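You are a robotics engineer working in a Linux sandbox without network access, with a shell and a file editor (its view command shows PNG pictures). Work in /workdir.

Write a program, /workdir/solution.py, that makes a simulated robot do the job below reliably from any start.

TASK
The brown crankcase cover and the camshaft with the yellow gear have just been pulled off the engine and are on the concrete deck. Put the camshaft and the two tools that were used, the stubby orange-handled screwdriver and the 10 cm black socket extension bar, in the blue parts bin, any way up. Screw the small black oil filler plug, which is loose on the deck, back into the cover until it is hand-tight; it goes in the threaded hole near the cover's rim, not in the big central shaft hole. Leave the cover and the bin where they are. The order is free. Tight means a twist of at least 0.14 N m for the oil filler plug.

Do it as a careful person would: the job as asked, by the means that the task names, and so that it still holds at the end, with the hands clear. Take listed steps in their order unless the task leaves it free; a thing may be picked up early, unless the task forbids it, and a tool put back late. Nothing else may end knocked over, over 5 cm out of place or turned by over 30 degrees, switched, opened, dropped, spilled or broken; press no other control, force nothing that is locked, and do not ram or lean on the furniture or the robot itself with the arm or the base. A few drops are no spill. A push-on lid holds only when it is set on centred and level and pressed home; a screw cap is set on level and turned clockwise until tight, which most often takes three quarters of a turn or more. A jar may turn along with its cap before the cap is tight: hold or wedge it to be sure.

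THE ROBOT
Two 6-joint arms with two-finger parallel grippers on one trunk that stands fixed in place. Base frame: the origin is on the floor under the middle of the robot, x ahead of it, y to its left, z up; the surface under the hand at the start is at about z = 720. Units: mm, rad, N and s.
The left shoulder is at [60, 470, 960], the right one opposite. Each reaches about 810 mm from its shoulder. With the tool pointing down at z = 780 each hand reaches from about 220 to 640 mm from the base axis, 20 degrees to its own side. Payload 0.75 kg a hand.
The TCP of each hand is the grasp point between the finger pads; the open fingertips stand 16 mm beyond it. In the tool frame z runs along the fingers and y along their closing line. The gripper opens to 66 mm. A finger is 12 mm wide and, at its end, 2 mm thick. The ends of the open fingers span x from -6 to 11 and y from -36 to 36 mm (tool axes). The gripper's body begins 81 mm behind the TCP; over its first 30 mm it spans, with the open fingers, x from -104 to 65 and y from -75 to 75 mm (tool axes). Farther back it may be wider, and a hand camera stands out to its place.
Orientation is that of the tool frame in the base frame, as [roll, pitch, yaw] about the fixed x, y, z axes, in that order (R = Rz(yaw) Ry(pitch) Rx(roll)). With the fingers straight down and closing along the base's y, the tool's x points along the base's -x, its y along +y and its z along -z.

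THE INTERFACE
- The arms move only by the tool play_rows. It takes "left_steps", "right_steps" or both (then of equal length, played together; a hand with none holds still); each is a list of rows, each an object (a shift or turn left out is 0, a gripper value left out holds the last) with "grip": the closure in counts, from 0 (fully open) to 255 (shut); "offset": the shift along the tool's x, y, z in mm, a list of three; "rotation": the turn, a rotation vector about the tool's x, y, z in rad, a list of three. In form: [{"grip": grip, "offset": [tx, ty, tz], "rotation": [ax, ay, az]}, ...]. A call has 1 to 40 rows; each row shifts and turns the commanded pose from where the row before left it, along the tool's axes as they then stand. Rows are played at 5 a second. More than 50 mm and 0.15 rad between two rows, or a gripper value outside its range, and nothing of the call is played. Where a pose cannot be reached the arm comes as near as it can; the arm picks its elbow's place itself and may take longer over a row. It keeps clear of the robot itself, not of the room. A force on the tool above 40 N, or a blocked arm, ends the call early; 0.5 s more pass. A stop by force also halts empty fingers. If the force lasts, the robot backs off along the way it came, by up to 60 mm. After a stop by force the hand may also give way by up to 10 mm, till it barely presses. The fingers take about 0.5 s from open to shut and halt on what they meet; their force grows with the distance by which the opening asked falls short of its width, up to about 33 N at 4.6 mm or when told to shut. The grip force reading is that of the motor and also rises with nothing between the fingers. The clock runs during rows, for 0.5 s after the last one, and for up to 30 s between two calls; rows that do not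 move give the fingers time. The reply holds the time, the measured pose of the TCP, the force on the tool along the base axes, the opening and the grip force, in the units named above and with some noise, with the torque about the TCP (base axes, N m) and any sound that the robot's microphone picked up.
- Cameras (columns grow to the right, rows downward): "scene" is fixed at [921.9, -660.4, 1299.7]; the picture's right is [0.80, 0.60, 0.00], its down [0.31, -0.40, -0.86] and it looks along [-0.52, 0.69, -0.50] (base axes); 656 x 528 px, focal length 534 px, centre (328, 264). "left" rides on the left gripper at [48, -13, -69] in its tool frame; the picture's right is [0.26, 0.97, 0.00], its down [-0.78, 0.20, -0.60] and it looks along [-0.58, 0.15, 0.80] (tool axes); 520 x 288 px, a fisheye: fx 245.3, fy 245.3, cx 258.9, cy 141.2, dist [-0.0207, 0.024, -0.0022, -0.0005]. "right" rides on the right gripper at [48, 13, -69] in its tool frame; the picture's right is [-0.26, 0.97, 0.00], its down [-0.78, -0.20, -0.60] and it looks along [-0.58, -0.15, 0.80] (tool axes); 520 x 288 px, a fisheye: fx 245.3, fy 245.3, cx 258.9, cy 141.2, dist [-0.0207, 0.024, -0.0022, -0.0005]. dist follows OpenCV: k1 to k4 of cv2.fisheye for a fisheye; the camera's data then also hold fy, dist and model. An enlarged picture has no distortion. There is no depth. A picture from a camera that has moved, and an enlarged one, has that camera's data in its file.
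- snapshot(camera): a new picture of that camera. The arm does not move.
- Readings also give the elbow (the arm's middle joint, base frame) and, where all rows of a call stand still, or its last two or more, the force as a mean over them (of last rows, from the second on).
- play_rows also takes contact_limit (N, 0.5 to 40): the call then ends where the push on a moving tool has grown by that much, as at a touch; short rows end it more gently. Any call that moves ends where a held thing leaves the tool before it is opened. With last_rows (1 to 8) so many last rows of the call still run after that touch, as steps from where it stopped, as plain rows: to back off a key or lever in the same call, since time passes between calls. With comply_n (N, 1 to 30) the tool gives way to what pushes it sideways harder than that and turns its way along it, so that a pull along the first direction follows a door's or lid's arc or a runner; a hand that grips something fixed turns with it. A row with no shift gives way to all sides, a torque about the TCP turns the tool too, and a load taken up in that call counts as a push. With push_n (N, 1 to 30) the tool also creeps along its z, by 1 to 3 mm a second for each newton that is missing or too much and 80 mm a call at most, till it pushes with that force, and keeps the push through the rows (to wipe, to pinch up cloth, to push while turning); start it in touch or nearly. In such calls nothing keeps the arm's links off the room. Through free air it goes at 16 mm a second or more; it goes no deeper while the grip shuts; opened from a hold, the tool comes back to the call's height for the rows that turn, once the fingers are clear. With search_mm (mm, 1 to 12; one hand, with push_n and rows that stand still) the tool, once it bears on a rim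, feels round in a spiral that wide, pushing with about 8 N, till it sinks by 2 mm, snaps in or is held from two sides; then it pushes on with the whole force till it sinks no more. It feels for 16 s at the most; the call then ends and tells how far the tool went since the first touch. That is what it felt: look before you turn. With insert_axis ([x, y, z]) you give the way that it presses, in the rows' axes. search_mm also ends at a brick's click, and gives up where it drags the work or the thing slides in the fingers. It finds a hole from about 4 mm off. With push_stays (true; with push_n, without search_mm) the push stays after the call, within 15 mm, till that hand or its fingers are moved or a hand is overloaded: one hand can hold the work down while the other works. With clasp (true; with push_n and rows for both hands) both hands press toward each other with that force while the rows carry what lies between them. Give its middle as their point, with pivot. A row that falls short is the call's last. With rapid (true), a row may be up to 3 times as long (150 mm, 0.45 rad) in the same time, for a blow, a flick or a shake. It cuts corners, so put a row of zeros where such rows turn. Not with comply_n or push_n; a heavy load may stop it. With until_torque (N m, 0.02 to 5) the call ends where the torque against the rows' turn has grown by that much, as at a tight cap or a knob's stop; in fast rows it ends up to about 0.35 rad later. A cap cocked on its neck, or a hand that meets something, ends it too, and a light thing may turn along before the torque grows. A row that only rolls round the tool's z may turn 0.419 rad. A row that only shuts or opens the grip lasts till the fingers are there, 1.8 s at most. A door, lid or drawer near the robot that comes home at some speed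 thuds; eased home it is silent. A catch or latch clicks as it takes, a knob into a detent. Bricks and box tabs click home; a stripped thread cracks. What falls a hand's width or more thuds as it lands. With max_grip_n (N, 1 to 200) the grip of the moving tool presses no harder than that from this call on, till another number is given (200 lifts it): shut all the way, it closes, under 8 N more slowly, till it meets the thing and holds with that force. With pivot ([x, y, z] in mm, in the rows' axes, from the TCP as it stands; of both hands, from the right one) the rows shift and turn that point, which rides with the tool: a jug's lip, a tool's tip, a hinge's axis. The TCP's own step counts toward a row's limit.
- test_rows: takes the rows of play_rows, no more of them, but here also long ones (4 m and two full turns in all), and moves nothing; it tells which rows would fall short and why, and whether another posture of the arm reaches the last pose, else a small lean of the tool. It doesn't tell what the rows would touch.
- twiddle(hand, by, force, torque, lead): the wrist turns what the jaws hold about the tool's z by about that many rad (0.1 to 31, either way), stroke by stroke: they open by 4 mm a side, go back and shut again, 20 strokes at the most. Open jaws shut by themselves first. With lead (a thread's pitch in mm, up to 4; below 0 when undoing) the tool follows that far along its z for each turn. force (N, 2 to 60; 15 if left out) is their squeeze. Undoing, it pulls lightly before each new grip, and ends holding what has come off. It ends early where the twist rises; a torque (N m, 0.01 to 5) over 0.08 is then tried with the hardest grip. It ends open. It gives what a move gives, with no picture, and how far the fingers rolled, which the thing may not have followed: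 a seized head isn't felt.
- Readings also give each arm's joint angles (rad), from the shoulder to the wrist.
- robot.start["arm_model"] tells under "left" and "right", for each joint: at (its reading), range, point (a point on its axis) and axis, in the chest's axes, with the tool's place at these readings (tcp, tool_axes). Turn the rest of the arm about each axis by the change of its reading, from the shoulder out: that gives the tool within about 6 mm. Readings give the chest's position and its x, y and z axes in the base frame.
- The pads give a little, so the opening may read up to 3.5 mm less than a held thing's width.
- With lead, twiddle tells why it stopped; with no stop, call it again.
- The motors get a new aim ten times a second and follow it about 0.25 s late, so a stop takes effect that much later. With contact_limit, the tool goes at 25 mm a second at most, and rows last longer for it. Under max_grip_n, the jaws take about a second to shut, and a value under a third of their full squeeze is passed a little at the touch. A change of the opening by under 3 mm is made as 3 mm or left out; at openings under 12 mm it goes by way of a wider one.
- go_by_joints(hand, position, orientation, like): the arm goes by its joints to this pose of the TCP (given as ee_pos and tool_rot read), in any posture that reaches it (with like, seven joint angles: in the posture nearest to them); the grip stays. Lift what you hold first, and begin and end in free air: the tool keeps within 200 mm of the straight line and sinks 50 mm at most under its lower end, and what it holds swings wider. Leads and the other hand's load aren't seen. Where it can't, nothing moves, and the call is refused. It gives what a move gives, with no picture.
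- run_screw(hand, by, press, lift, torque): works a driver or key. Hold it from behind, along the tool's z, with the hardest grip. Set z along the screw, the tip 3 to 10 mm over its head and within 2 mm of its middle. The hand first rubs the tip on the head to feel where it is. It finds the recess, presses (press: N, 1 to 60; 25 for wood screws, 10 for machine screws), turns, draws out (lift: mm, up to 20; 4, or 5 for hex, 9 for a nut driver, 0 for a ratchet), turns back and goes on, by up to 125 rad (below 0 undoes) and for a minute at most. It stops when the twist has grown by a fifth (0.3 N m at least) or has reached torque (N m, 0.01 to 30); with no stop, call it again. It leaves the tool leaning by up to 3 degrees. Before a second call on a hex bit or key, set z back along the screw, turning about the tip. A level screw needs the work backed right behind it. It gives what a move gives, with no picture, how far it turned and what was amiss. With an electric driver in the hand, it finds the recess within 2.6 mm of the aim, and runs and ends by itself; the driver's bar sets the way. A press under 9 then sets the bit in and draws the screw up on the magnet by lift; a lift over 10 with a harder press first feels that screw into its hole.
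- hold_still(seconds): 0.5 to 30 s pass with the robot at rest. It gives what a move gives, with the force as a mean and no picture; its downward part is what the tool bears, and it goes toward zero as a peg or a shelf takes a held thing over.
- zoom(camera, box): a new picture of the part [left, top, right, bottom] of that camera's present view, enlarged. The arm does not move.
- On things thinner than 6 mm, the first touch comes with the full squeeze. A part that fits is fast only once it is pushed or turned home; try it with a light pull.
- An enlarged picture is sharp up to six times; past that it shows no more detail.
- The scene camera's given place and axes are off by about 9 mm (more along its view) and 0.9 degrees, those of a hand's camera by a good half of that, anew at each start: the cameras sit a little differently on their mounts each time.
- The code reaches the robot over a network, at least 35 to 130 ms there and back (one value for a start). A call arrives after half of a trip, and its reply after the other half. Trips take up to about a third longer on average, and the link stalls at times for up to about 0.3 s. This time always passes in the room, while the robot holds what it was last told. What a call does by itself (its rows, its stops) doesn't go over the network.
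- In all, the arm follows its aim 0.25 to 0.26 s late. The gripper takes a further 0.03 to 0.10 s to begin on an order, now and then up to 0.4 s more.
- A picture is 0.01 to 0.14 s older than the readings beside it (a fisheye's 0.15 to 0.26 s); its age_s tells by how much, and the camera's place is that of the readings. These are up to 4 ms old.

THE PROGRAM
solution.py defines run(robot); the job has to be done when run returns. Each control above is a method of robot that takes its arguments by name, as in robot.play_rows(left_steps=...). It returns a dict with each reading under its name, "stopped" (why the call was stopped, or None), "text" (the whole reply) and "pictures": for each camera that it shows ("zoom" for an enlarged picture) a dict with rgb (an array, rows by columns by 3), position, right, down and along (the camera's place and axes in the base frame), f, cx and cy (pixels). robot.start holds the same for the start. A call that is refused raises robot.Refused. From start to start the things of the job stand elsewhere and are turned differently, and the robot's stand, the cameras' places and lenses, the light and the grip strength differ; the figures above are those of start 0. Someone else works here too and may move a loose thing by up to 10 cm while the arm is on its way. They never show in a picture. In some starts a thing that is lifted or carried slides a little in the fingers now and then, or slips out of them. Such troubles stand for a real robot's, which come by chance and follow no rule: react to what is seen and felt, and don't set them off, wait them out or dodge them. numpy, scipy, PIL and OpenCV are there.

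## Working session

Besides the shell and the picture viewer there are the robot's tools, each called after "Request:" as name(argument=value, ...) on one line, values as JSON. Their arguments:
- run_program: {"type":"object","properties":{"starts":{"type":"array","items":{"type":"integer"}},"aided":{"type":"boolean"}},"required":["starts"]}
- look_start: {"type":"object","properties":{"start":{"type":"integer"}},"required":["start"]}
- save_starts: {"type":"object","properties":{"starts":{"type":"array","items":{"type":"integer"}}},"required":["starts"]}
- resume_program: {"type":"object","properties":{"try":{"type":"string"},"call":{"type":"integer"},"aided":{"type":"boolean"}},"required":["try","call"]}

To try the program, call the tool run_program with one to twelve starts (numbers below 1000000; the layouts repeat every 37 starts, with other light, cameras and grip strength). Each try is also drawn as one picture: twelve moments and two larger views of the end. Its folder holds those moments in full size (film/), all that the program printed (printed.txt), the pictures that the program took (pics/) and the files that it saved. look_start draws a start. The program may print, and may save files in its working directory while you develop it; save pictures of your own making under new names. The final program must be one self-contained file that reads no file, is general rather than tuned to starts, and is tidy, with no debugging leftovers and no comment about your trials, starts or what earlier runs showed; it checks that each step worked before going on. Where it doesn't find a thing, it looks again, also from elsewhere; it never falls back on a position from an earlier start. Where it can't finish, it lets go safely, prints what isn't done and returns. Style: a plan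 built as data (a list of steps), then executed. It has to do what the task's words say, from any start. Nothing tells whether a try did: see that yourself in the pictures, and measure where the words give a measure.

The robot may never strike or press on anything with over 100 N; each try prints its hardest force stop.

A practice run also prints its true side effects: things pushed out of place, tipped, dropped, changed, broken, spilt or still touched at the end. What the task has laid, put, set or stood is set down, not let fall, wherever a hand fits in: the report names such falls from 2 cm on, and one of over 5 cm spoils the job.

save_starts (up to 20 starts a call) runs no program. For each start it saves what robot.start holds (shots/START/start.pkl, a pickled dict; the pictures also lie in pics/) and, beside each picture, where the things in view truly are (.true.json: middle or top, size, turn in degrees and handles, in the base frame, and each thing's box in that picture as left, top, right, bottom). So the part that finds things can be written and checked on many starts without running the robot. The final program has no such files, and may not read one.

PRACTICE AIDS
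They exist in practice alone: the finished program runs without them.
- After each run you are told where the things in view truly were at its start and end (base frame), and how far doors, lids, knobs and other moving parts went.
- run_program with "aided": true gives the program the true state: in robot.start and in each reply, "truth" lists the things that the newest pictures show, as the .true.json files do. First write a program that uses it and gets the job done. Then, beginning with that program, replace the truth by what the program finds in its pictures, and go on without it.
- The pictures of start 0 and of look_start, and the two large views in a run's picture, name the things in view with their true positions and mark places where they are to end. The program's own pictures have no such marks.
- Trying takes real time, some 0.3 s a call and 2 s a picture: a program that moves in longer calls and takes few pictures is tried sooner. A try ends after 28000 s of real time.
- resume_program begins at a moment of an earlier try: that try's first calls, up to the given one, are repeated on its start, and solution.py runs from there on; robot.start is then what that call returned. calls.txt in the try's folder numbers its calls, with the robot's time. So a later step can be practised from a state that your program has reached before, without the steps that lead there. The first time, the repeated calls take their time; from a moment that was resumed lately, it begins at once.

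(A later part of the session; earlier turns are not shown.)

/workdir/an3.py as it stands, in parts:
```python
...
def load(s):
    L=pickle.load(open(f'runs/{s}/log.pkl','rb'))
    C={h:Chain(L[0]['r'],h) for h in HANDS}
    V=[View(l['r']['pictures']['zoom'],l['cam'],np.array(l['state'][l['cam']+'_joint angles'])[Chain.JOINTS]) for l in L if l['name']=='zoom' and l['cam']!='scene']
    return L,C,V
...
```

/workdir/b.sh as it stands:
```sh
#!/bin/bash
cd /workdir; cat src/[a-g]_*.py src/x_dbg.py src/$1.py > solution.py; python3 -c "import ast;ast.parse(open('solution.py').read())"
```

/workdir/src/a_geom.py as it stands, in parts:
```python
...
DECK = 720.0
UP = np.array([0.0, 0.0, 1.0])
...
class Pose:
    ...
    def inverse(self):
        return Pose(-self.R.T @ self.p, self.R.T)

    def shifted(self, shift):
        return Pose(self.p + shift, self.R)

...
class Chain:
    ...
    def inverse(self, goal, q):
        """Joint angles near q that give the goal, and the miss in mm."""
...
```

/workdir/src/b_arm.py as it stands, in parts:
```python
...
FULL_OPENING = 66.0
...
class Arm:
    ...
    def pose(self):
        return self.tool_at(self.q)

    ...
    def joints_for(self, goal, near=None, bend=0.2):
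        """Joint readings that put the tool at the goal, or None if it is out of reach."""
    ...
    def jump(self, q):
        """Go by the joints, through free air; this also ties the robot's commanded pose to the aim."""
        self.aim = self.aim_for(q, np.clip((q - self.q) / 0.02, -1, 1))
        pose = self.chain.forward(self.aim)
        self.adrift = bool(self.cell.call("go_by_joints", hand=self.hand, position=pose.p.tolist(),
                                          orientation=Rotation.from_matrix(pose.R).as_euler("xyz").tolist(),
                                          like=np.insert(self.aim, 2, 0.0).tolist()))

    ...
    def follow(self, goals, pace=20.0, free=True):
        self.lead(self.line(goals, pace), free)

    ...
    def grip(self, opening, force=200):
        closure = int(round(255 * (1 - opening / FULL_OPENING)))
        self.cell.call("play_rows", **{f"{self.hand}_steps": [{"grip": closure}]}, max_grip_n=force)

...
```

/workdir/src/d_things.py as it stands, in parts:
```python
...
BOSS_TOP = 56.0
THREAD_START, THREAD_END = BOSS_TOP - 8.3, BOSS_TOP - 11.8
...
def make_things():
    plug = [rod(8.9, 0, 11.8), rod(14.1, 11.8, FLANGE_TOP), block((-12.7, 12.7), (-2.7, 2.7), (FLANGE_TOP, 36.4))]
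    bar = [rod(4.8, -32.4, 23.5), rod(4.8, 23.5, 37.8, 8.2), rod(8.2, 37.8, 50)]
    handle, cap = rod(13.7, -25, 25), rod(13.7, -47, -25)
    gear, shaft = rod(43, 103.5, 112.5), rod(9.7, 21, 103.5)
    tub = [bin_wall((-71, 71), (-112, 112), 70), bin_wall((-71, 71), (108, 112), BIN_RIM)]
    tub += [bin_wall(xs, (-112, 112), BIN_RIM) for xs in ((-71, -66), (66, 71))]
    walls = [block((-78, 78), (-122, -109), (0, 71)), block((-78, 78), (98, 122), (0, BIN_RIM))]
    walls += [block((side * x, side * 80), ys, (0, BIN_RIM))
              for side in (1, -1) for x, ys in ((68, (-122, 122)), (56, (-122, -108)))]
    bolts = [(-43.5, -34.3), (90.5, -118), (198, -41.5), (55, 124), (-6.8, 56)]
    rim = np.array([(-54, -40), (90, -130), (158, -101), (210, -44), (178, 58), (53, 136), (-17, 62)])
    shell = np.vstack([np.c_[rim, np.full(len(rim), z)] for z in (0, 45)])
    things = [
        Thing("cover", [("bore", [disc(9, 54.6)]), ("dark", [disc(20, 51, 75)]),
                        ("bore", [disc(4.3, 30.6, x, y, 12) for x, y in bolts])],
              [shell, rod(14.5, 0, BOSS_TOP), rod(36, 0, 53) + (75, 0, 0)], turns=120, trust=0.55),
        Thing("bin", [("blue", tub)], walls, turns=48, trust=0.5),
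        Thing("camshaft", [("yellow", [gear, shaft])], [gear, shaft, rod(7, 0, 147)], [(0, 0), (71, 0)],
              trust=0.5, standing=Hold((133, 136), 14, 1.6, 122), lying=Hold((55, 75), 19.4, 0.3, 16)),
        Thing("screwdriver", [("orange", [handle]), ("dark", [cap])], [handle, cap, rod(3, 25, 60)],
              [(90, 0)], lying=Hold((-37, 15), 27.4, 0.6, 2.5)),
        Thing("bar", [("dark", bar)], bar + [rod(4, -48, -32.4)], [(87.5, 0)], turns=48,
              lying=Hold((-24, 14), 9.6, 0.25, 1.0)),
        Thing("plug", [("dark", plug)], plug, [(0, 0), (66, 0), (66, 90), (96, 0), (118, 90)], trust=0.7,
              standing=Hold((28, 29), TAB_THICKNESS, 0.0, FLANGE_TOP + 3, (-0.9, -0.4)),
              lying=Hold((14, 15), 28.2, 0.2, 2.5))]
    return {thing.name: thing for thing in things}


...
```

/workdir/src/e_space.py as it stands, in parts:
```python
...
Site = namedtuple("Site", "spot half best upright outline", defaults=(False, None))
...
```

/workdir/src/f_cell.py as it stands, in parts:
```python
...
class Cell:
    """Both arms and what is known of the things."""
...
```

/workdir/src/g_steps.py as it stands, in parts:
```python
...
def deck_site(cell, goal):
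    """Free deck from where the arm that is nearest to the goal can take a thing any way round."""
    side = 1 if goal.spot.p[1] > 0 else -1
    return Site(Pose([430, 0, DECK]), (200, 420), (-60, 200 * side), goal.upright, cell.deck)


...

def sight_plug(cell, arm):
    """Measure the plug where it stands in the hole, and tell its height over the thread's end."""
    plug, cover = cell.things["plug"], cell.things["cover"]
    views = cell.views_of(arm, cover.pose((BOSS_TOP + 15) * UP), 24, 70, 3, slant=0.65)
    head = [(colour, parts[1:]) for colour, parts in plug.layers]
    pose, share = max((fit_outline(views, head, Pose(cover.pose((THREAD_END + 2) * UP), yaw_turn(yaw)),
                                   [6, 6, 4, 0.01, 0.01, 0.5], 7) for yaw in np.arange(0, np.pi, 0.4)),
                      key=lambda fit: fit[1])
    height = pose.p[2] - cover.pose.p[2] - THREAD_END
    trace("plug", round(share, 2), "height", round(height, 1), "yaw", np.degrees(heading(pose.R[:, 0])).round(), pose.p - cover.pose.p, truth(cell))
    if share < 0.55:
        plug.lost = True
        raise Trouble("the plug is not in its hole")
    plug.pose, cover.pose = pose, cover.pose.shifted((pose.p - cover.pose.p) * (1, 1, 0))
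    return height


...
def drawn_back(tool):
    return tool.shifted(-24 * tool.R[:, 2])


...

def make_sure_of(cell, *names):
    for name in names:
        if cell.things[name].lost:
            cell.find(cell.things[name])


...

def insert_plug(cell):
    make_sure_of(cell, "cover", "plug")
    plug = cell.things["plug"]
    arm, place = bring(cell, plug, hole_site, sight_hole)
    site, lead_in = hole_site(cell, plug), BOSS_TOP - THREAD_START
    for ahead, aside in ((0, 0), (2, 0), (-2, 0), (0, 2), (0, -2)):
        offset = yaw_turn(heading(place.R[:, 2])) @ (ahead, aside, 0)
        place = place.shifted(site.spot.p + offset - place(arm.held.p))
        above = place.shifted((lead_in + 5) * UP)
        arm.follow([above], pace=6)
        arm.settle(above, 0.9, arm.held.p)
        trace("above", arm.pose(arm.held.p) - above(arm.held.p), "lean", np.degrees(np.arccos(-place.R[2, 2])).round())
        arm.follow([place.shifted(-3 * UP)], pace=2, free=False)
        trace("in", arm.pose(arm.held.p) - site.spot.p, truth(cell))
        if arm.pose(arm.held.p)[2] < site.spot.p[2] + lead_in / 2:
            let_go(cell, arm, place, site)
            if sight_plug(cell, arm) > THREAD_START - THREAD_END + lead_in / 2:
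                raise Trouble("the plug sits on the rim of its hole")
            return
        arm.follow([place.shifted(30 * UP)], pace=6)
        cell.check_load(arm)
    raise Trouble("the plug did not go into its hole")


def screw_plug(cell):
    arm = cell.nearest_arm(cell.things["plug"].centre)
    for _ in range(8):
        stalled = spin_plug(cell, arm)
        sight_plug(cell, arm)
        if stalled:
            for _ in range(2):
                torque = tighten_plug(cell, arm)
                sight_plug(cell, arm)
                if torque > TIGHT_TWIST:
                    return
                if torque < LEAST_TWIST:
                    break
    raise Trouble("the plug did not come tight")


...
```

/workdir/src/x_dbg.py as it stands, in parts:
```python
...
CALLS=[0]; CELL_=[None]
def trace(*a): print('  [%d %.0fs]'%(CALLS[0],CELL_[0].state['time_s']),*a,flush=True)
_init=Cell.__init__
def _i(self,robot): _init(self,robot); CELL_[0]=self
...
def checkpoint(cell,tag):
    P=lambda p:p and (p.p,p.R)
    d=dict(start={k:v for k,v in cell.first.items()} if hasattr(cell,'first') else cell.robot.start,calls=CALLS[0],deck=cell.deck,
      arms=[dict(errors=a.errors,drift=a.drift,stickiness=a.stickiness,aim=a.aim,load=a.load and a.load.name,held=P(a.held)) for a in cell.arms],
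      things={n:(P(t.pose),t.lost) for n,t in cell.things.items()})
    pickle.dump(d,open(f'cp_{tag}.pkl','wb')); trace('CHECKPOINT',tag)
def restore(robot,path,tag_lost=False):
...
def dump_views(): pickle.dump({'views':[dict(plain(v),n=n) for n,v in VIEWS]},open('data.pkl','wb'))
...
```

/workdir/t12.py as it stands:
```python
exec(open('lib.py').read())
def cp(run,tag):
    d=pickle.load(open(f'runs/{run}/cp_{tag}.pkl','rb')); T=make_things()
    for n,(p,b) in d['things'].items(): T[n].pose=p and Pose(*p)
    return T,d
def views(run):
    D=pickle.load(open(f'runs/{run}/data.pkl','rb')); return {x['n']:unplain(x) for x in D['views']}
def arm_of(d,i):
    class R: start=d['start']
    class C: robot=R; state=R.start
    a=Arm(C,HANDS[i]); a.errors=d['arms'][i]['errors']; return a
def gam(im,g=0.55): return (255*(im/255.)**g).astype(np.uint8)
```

```bash
cd /workdir && cat > src/h_run.py <<'EOF'


# ---------------------------------------------------------------- the plan

Step = namedtuple("Step", "aim action arguments", defaults=((),))
PLAN = [
    Step("survey the deck", survey),
    Step("put the extension bar in the bin", put_in_bin, ("bar",)),
    Step("put the screwdriver in the bin", put_in_bin, ("screwdriver",)),
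    Step("put the camshaft in the bin", put_in_bin, ("camshaft",)),
    Step("set the filler plug in its hole", insert_plug),
    Step("screw the filler plug tight", screw_plug),
    Step("move the hands clear", clear_hands),
]
ATTEMPTS = 5


def attempt(cell, action, *arguments):
    """Run an action; gives what went wrong, or None."""
    try:
        action(cell, *arguments)
    except (Trouble, cell.robot.Refused) as trouble:
        return trouble
    return None


def back_off(cell, arm):
    """Draw a low hand straight up, so that what follows starts in free air."""
    if arm.pose.p[2] < DECK + 180:
        if not arm.load:
            arm.grip(min(arm.opening + 12, FULL_OPENING))
        arm.jump(arm.q)
        ways = [arm.pose.shifted(height * UP) for height in (140, 90, 60, 30)]
        arm.follow([next((way for way in ways if arm.joints_for(way) is not None), drawn_back(arm.pose))], pace=10)


def unload(cell, arm):
    """Set down what the hand still holds: on free deck, or else straight below."""
    if arm.load:
        attempt(cell, put_on_deck, arm, deck_site(cell, Site(arm.pose, (0, 0), (0, 0))))
    if arm.load:
        height = arm.pose(arm.held(arm.load.corners))[:, 2].min() - DECK
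        attempt(cell, lambda _: arm.follow([arm.pose.shifted(-height * UP)], pace=5, free=False))
        arm.load.lost, arm.load = True, None
        attempt(cell, back_off, arm)


def run(robot):
    cell, undone = Cell(robot), []
    for step in PLAN:
        for _ in range(ATTEMPTS):
            trouble = attempt(cell, step.action, *step.arguments)
            if trouble is None:
                print(f"Done: {step.aim}.")
                break
            print(f"Trouble ({step.aim}): {trouble}.")
            for arm in cell.arms:
                attempt(cell, back_off, arm)
        else:
            undone.append(step.aim)
            for arm in cell.arms:
                unload(cell, arm)
            if step.action is survey:
                undone = [step.aim for step in PLAN]
                break
        trace("STEP", step.aim, checkpoint(cell, PLAN.index(step)))
    print("NOT done: " + "; ".join(undone) + "." if undone else "The job is done.")
EOF
python3 - <<'EOF'
s=open('/workdir/src/g_steps.py').read()
s=s.replace('''def insert_plug(cell):
    make_sure_of(cell, "cover", "plug")
    plug = cell.things["plug"]
''','''def plug_in_hole(cell):
    place = cell.things["cover"].pose.inverse()(cell.things["plug"].pose.p)
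    return np.hypot(*place[:2]) < 5 and THREAD_END - 3 < place[2] < (THREAD_START + BOSS_TOP) / 2


def insert_plug(cell):
    make_sure_of(cell, "cover", "plug")
    plug = cell.things["plug"]
    if plug_in_hole(cell):
        return
''')
s=s.replace('''            if sight_plug(cell, arm) > THREAD_START - THREAD_END + lead_in / 2:
                raise''','''            sight_plug(cell, arm)
            if not plug_in_hole(cell):
                raise''')
s=s.replace('''def screw_plug(cell):
''','''def screw_plug(cell):
    insert_plug(cell)
''')
s=s.replace('''def make_sure_of(cell, *names):
    for name in names:
        if cell.things[name].lost:''','''def make_sure_of(cell, *names):
    for name in names:
        if cell.things[name].lost:''')
open('/workdir/src/g_steps.py','w').write(s)
s=open('/workdir/src/x_dbg.py').read()
s=s.replace("def trace(*a): print('  [%d %.0fs]'%(CALLS[0],CELL_[0].state['time_s']),*a,flush=True)","def trace(*a):\n    with open('log.txt','a') as f: print('[%d %.0fs]'%(CALLS[0],CELL_[0].state['time_s']),*a,file=f)")
s=s.replace("; trace('CHECKPOINT',tag)","")
s+='''
_attempt=attempt
def attempt(cell,action,*a):
    r=_attempt(cell,action,*a)
    if r: trace('TROUBLE',r)
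    return r
_run=run
def run(robot):
    try: _run(robot)
    except Exception: traceback.print_exc(file=__import__('sys').stdout)
    dump_views()
'''
open('/workdir/src/x_dbg.py','w').write(s)
EOF
touch src/x_none.py; sed -i 's/\[a-g\]/[a-h]/' b.sh; ./b.sh x_none; du -sh runs; df -h /workdir | tail -1
```

```text
1.4G	runs
/dev/vda        252G  2.9G   79G   4% /
```

Request:
run_program(starts=[1,0,17,29], aided=true)

```text
start 1: the program ran to its end; ended at 1529 s after 1063 calls; force stops 0; side effects: oil plug tipped; picture: runs/017_start1/film.png
truly, at the start (base frame, mm): camshaft middle [260.0, 213.0, 793.0], turned -158.0 degrees; parts bin top [559.0, 164.0, 724.0], turned 67.0 degrees; stubby screwdriver middle [371.0, 215.0, 734.0], turned 97.0 degrees; parts bin middle [559.0, 164.0, 782.0], turned 67.0 degrees; extension bar middle [260.0, -9.0, 729.0], turned -66.0 degrees; crankcase cover middle [448.0, -145.0, 748.0], turned 178.0 degrees
truly, at the end (base frame, mm): camshaft middle [529.0, 179.0, 797.0], turned -62.0 degrees; parts bin top [559.0, 164.0, 724.0], turned 67.0 degrees; stubby screwdriver middle [594.0, 169.0, 748.0], turned 112.0 degrees; parts bin middle [559.0, 164.0, 782.0], turned 67.0 degrees; extension bar middle [579.0, 155.0, 733.0], turned 9.0 degrees; crankcase cover middle [449.0, -144.0, 748.0], turned 178.0 degrees; plaster flake middle [354.0, 609.0, 721.0], turned -40.0 degrees; oil filler plug middle [526.0, -115.0, 788.0], turned -39.0 degrees
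Done: survey the deck.
Done: put the extension bar in the bin.
Done: put the screwdriver in the bin.
Done: put the camshaft in the bin.
Trouble (set the filler plug in its hole): the plug did not go into its hole.
Trouble (set the filler plug in its hole): the plug is not in its hole.
Trouble (set the filler plug in its hole): the plug was not found.
Trouble (set the filler plug in its hole): the plug was not found.
Trouble (set the filler plug in its hole): the plug was not found.
Trouble (screw the filler plug tight): the plug was not found.
Trouble (screw the filler plug tight): the plug was not found.
Trouble (screw the filler plug tight): the plug was not found.
Trouble (screw the filler plug tight): the plug was not found.
Trouble (screw the filler plug tight): the plug was not found.
Done: move the hands clear.
NOT done: set the filler plug in its hole; screw the filler plug tight.

start 0: the program ran to its end; ended at 760 s after 425 calls; force stops 0; side effects: stubby screwdriver was let fall 3 cm into its place; extension bar was let fall 3 cm into its place; picture: runs/017_start0/film.png
truly, at the start (base frame, mm): camshaft middle [335.0, 174.0, 793.0], turned 13.0 degrees; parts bin top [689.0, 204.0, 724.0], turned 7.0 degrees; stubby screwdriver middle [507.0, 376.0, 734.0], turned -1.0 degrees; parts bin middle [689.0, 204.0, 782.0], turned 7.0 degrees; extension bar middle [362.0, -99.0, 729.0], turned -177.0 degrees; crankcase cover middle [593.0, -159.0, 748.0], turned 15.0 degrees
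truly, at the end (base frame, mm): camshaft middle [688.0, 206.0, 797.0], turned 103.0 degrees; parts bin top [688.0, 204.0, 724.0], turned 7.0 degrees; stubby screwdriver middle [671.0, 235.0, 737.0], turned -164.0 degrees; parts bin middle [688.0, 204.0, 782.0], turned 7.0 degrees; extension bar middle [707.0, 187.0, 733.0], turned -21.0 degrees; crankcase cover middle [594.0, -158.0, 748.0], turned 14.0 degrees; plaster flake middle [404.0, 559.0, 721.0], turned -40.0 degrees; oil filler plug middle [528.0, -216.0, 782.0], turned 50.0 degrees
Done: survey the deck.
Trouble (put the extension bar in the bin): the bar is no longer where it was.
Done: put the extension bar in the bin.
Done: put the screwdriver in the bin.
Done: put the camshaft in the bin.
Done: set the filler plug in its hole.
Done: screw the filler plug tight.
Done: move the hands clear.
The job is done.

start 17: the program ran to its end; ended at 818 s after 501 calls; force stops 0; side effects: extension bar was let fall 3 cm into its place; picture: runs/017_start17/film.png
truly, at the start (base frame, mm): camshaft middle [375.0, 28.0, 793.0], turned 18.0 degrees; parts bin top [660.0, -133.0, 724.0], turned 12.0 degrees; stubby screwdriver middle [474.0, 150.0, 734.0], turned 27.0 degrees; parts bin middle [660.0, -133.0, 782.0], turned 12.0 degrees; extension bar middle [283.0, -76.0, 729.0], turned -47.0 degrees; crankcase cover middle [339.0, -337.0, 748.0], turned -8.0 degrees; oil filler plug middle [255.0, -523.0, 738.0], turned -45.0 degrees
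truly, at the end (base frame, mm): camshaft middle [680.0, -168.0, 797.0], turned 52.0 degrees; parts bin top [660.0, -133.0, 724.0], turned 12.0 degrees; stubby screwdriver middle [384.0, -110.0, 733.0], turned 37.0 degrees; parts bin middle [660.0, -133.0, 782.0], turned 12.0 degrees; extension bar middle [687.0, -198.0, 733.0], turned -24.0 degrees; crankcase cover middle [339.0, -337.0, 748.0], turned -8.0 degrees; oil filler plug middle [255.0, -523.0, 738.0], turned -45.0 degrees; cover bolt middle [248.0, -829.0, 916.0], turned 40.0 degrees
Done: survey the deck.
Done: put the extension bar in the bin.
Trouble (put the screwdriver in the bin): the screwdriver was not found.
Trouble (put the screwdriver in the bin): the screwdriver is no longer where it was.
Trouble (put the screwdriver in the bin): the screwdriver was not found.
Trouble (put the screwdriver in the bin): the screwdriver was not found.
Trouble (put the screwdriver in the bin): the screwdriver was not found.
Done: put the camshaft in the bin.
Trouble (set the filler plug in its hole): no hand can take the plug where it lies.
Trouble (set the filler plug in its hole): no hand can take the plug where it lies.
Trouble (set the filler plug in its hole): no hand can take the plug where it lies.
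Trouble (set the filler plug in its hole): no hand can take the plug where it lies.
Trouble (set the filler plug in its hole): no hand can take the plug where it lies.
Trouble (screw the filler plug tight): no hand can take the plug where it lies.
Trouble (screw the filler plug tight): no hand can take the plug where it lies.
Trouble (screw the filler plug tight): no hand can take the plug where it lies.
Trouble (screw the filler plug tight): no hand can take the plug where it lies.
Trouble (screw the filler plug tight): no hand can take the plug where it lies.
Done: move the hands clear.
NOT done: put the screwdriver in the bin; set the filler plug in its hole; screw the filler plug tight.

start 29: the program ran to its end; ended at 1178 s after 738 calls; force stops 0; side effects: none; picture: runs/017_start29/film.png
truly, at the start (base frame, mm): camshaft middle [383.0, 387.0, 793.0], turned -120.0 degrees; parts bin top [609.0, 348.0, 724.0], turned -69.0 degrees; stubby screwdriver middle [279.0, 522.0, 734.0], turned 129.0 degrees; parts bin middle [609.0, 348.0, 782.0], turned -69.0 degrees; extension bar middle [267.0, 118.0, 729.0], turned 168.0 degrees; crankcase cover middle [548.0, 29.0, 748.0], turned 153.0 degrees; cover bolt middle [760.0, -456.0, 916.0], turned 73.0 degrees; cover bolt middle [762.0, -500.0, 916.0], turned -69.0 degrees; cover bolt middle [761.0, -410.0, 916.0], turned 85.0 degrees; cover bolt middle [758.0, -477.0, 916.0], turned 100.0 degrees; cover bolt middle [759.0, -433.0, 916.0], turned 93.0 degrees; cover bolt middle [762.0, -519.0, 916.0], turned 103.0 degrees; oil filler plug middle [550.0, -190.0, 738.0], turned 0.0 degrees
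truly, at the end (base frame, mm): camshaft middle [631.0, 359.0, 797.0], turned -118.0 degrees; parts bin top [609.0, 348.0, 724.0], turned -69.0 degrees; stubby screwdriver middle [582.0, 334.0, 737.0], turned 78.0 degrees; parts bin middle [609.0, 348.0, 782.0], turned -69.0 degrees; extension bar middle [267.0, 118.0, 729.0], turned 168.0 degrees; crankcase cover middle [548.0, 29.0, 748.0], turned 153.0 degrees; plaster flake middle [354.0, 709.0, 721.0], turned -40.0 degrees
Done: survey the deck.
Trouble (put the extension bar in the bin): the bar was not found.
Trouble (put the extension bar in the bin): the bar was not found.
Trouble (put the extension bar in the bin): the bar was not found.
Trouble (put the extension bar in the bin): the bar was not found.
Trouble (put the extension bar in the bin): the bar was not found.
Done: put the screwdriver in the bin.
Done: put the camshaft in the bin.
Trouble (set the filler plug in its hole): the plug is no longer where it was.
Trouble (set the filler plug in its hole): the plug is no longer where it was.
Trouble (set the filler plug in its hole): the plug is no longer where it was.
Trouble (set the filler plug in its hole): the plug is no longer where it was.
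Trouble (set the filler plug in its hole): the plug is no longer where it was.
Trouble (screw the filler plug tight): the plug is no longer where it was.
Trouble (screw the filler plug tight): the plug is no longer where it was.
Trouble (screw the filler plug tight): the plug is no longer where it was.
Trouble (screw the filler plug tight): the plug is no longer where it was.
Trouble (screw the filler plug tight): the plug is no longer where it was.
Done: move the hands clear.
NOT done: put the extension bar in the bin; set the filler plug in its hole; screw the filler plug tight.
```

```bash
cd /workdir; for s in 29 17; do echo == $s; grep -v -E "spin|STEP" runs/017_start$s/log.txt | cut -c1-130 | awk '!seen[substr($0,index($0,"s]")+2)]++' | head -${N:-44} | grep -v -E "held|confirm bin|at grasp"; done
```

```text
== 29
[45 39s] recognise cover 0.91 [556.2  16.7 748.6] ground 0.0
[45 39s] recognise bin 0.86 [609.4 342.8 782.8] ground 0.0
[45 39s] recognise camshaft 0.83 [384.1 384.3 792.9] ground 0.0
[45 39s] recognise screwdriver 0.81 [281.4 518.9 733.6] ground 0.0
[45 39s] recognise bar 0.44 [276.8 122.6 726. ] ground 0.0
[45 39s] recognise plug 0.99 [ 548.  -193.   738.1] ground 0.0
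[77 110s] recognise bar 0.46 [568.9 256.1 730.6] ground 4.0
[122 152s] recognise bar 0.51 [277.2 122.6 726.4] ground 0.0
[147 176s] recognise bar 0.35 [202.5 662.2 726.3] ground 0.0
[147 176s] TROUBLE the bar was not found
[154 195s] recognise bar 0.47 [568.8 255.8 730.6] ground 4.0
[199 237s] recognise bar 0.55 [262.5 116.2 726.4] ground 0.0
[224 260s] recognise bar 0.39 [898.9 459.  726.6] ground 0.0
[231 279s] recognise bar 0.46 [567.1 255.6 730.6] ground 4.0
[276 321s] recognise bar 0.23 [823.  672.8 726.6] ground 0.0
[301 344s] recognise bar 0.35 [202.6 657.3 726.2] ground 0.0
[308 362s] recognise bar 0.5 [567.6 255.4 730.6] ground 4.0
[353 404s] recognise bar 0.5 [277.1 122.6 726.4] ground 0.0
[378 428s] recognise bar 0.37 [898.5 459.6 726.6] ground 0.0
[385 446s] recognise bar 0.46 [569.6 256.3 730.6] ground 4.0
[430 488s] recognise bar 0.22 [818.5 669.2 726.6] ground 0.0
[455 512s] recognise bar 0.37 [202.5 661.5 726.3] ground 0.0
[461 535s] confirm screwdriver 0.74 0.5
[476 559s] at place [ 0.5  0.8 -1.4] lean 11.0 foot, middle 0.0 29.0
[486 577s] recognise screwdriver 0.17 [587.1 308.5 737.6] ground 4.0
[511 600s] recognise screwdriver 0.27 [ 515.6 -166.3  734.1] ground 0.0
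[516 612s] confirm camshaft 0.76 1.0
[534 642s] at place [-0.2 -0.4  0.7] lean 22.0 foot, middle 0.0 74.0
[544 659s] recognise camshaft 0.92 [631.5 354.4 797.5] ground 4.0
[549 676s] confirm plug 0.92 1.2
[565 702s] at place [0.5 1.4 1.2] lean 49.0 foot, middle 0.0 18.0
[578 725s] recognise plug 0.8 [ 522.1 -105.2  738.4] ground 0.0
[582 741s] confirm plug 0.53 0.4
== 17
[45 43s] recognise cover 0.76 [ 323.3 -335.7  748.8] ground 0.0
[45 43s] recognise bin 0.91 [ 659.9 -141.6  782.3] ground 0.0
[45 43s] recognise camshaft 0.8 [376.   23.4 793. ] ground 0.0
[45 43s] recognise screwdriver 0.65 [475.3 145.2 734. ] ground 0.0
[45 43s] recognise bar 0.93 [286.8 -79.5 726.5] ground 0.0
[45 43s] recognise plug 0.87 [ 249.1 -526.   738.4] ground 0.0
[50 82s] confirm bar 0.82 3.7
[71 124s] at place [ 0.7 -0.1  0.6] lean 35.0 foot, middle 7.0 46.0
[81 144s] recognise bar 1.0 [ 689.8 -203.6  730.6] ground 4.0
[86 180s] confirm screwdriver 0.77 1.0
[99 202s] at place [0.5 0.  1.6] lean 39.0 foot, middle 0.0 14.0
[112 223s] recognise screwdriver 0.2 [ 394.  -129.3  733.8] ground 0.0
[118 237s] recognise screwdriver 0.0 None ground 4.0
[163 284s] recognise screwdriver 0.55 [ 382.9 -113.1  734.4] ground 0.0
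[188 311s] TROUBLE the screwdriver was not found
[193 330s] confirm screwdriver 0.57 5.3
[193 330s] TROUBLE the screwdriver is no longer where it was
[206 357s] recognise screwdriver 0.55 [ 382.7 -113.   733.5] ground 0.0
[258 419s] recognise screwdriver 0.29 [ 382.9 -113.8  733. ] ground 0.0
[294 478s] recognise screwdriver 0.56 [ 382.7 -113.   733.1] ground 0.0
[346 542s] recognise screwdriver 0.29 [ 383.  -113.7  732.8] ground 0.0
[382 601s] recognise screwdriver 0.55 [ 382.8 -112.9  733.2] ground 0.0
[434 666s] recognise screwdriver 0.29 [ 383.  -113.9  733.1] ground 0.0
[464 711s] confirm camshaft 0.71 2.3
[484 746s] recognise bin 0.55 [ 712.7 -172.4  782.8] ground 0.0
[490 761s] at place [-0.1 -0.4  0.2] lean 41.0 foot, middle 0.0 74.0
[500 782s] recognise camshaft 0.72 [ 677.9 -174.5  797.2] ground 4.0
[500 782s] TROUBLE no hand can take the plug where it lies
```

```bash
cd /workdir && ls -la . src runs | head -120 && wc -l src/*
```

```text
.:
total 232
drwxr-xr-x  8 agent agent  4096 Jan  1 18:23 .
drwxr-xr-x 22 root  root   4096 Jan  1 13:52 ..
-rw-r--r--  1 agent agent  1233 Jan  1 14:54 an1.py
-rw-r--r--  1 agent agent  1684 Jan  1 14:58 an2.py
-rw-r--r--  1 agent agent   873 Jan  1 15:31 an3.py
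-rw-r--r--  1 agent agent  1670 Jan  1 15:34 an4.py
-rw-r--r--  1 agent agent  2941 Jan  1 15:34 an5.py
-rw-r--r--  1 agent agent  1151 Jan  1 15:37 an6.py
-rw-r--r--  1 agent agent   932 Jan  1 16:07 an7.py
-rw-r--r--  1 agent agent  5033 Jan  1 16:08 an8.py
-rw-r--r--  1 agent agent  3014 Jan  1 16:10 an9.py
-rwxr-xr-x  1 agent agent   144 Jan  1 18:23 b.sh
-rw-r--r--  1 agent agent  2833 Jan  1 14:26 dev.py
-rw-r--r--  1 agent agent  1616 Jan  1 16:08 lib.py
-rw-r--r--  1 agent agent   838 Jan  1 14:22 mont.py
-rw-r--r--  1 agent agent  2472 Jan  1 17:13 off.py
drwxr-xr-x  2 agent agent  4096 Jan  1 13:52 pics
drwxr-xr-x 29 agent agent  4096 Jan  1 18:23 runs
-rw-r--r--  1 agent agent  4411 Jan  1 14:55 sfm.py
drwxr-xr-x 39 agent agent  4096 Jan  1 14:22 shots
-rw-r--r--  1 agent agent 76077 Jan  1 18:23 solution.py
drwxr-xr-x  2 agent agent  4096 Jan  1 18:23 src
drwxr-xr-x  3 agent agent  4096 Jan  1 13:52 start0
-rw-r--r--  1 agent agent   552 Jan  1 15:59 t1.py
-rw-r--r--  1 agent agent   820 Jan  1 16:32 t10.py
-rw-r--r--  1 agent agent   523 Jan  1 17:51 t11.py
-rw-r--r--  1 agent agent   527 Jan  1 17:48 t12.py
-rw-r--r--  1 agent agent   148 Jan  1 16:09 t2.py
-rw-r--r--  1 agent agent   561 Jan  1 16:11 t3.py
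-rw-r--r--  1 agent agent   556 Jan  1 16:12 t4.py
-rw-r--r--  1 agent agent  1335 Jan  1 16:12 t5.py
-rw-r--r--  1 agent agent   417 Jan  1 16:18 t6.py
-rw-r--r--  1 agent agent   685 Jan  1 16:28 t7.py
-rw-r--r--  1 agent agent  1122 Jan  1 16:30 t8.py
-rw-r--r--  1 agent agent   883 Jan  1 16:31 t9.py
drwxr-xr-x  2 agent agent  4096 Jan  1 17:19 v

runs:
total 116
drwxr-xr-x 29 agent agent 4096 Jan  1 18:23 .
drwxr-xr-x  8 agent agent 4096 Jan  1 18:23 ..
drwxr-xr-x  4 agent agent 4096 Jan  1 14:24 003_start0
drwxr-xr-x  4 agent agent 4096 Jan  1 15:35 004_start0
drwxr-xr-x  4 agent agent 4096 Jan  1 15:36 004_start4
drwxr-xr-x  4 agent agent 4096 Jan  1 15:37 004_start7
drwxr-xr-x  4 agent agent 4096 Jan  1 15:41 005_start0
drwxr-xr-x  4 agent agent 4096 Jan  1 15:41 005_start7
drwxr-xr-x  4 agent agent 4096 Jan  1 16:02 006_start12
drwxr-xr-x  4 agent agent 4096 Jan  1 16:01 006_start2
drwxr-xr-x  4 agent agent 4096 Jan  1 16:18 007_start2
drwxr-xr-x  4 agent agent 4096 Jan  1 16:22 008_start2
drwxr-xr-x  4 agent agent 4096 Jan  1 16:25 009_start2
drwxr-xr-x  4 agent agent 4096 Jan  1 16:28 010_start0
drwxr-xr-x  4 agent agent 4096 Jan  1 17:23 011_start1
drwxr-xr-x  4 agent agent 4096 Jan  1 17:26 011_start14
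drwxr-xr-x  4 agent agent 4096 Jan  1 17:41 012_start1
drwxr-xr-x  4 agent agent 4096 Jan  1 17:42 012_start14
drwxr-xr-x  4 agent agent 4096 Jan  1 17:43 012_start6
drwxr-xr-x  4 agent agent 4096 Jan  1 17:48 013_start1
drwxr-xr-x  4 agent agent 4096 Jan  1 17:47 013_start14
drwxr-xr-x  4 agent agent 4096 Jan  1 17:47 013_start6
drwxr-xr-x  4 agent agent 4096 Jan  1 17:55 014_start14
drwxr-xr-x  4 agent agent 4096 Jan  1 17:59 015_start14
drwxr-xr-x  4 agent agent 4096 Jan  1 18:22 016_start14
drwxr-xr-x  4 agent agent 4096 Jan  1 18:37 017_start0
drwxr-xr-x  4 agent agent 4096 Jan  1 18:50 017_start1
drwxr-xr-x  4 agent agent 4096 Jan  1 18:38 017_start17
drwxr-xr-x  4 agent agent 4096 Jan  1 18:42 017_start29

src:
total 132
drwxr-xr-x 2 agent agent  4096 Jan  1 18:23 .
drwxr-xr-x 8 agent agent  4096 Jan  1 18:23 ..
-rw-r--r-- 1 agent agent 11253 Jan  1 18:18 a_geom.py
-rw-r--r-- 1 agent agent 10014 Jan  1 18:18 b_arm.py
-rw-r--r-- 1 agent agent  7130 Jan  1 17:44 c_vision.py
-rw-r--r-- 1 agent agent  8168 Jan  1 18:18 d_things.py
-rw-r--r-- 1 agent agent  9117 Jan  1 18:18 e_space.py
-rw-r--r-- 1 agent agent  9945 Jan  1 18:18 f_cell.py
-rw-r--r-- 1 agent agent 15214 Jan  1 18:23 g_steps.py
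-rw-r--r-- 1 agent agent  2525 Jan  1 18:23 h_run.py
-rw-r--r-- 1 agent agent  1629 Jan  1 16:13 x_cell.py
-rw-r--r-- 1 agent agent  2711 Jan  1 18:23 x_dbg.py
-rw-r--r-- 1 agent agent  1961 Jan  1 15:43 x_exp1.py
-rw-r--r-- 1 agent agent  3144 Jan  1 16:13 x_exp2.py
-rw-r--r-- 1 agent agent   464 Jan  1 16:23 x_exp3.py
-rw-r--r-- 1 agent agent   957 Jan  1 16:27 x_exp4.py
-rw-r--r-- 1 agent agent   577 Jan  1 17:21 x_exp5.py
-rw-r--r-- 1 agent agent   333 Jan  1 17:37 x_exp6.py
-rw-r--r-- 1 agent agent   488 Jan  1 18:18 x_exp7.py
-rw-r--r-- 1 agent agent     0 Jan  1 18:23 x_none.py
-rw-r--r-- 1 agent agent   761 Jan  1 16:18 x_res.py
  276 src/a_geom.py
  210 src/b_arm.py
  148 src/c_vision.py
  154 src/d_things.py
  183 src/e_space.py
  197 src/f_cell.py
  349 src/g_steps.py
   67 src/h_run.py
   29 src/x_cell.py
   60 src/x_dbg.py
   29 src/x_exp1.py
   41 src/x_exp2.py
    8 src/x_exp3.py
   12 src/x_exp4.py
   12 src/x_exp5.py
    7 src/x_exp6.py
    8 src/x_exp7.py
    0 src/x_none.py
   13 src/x_res.py
 1803 total
```

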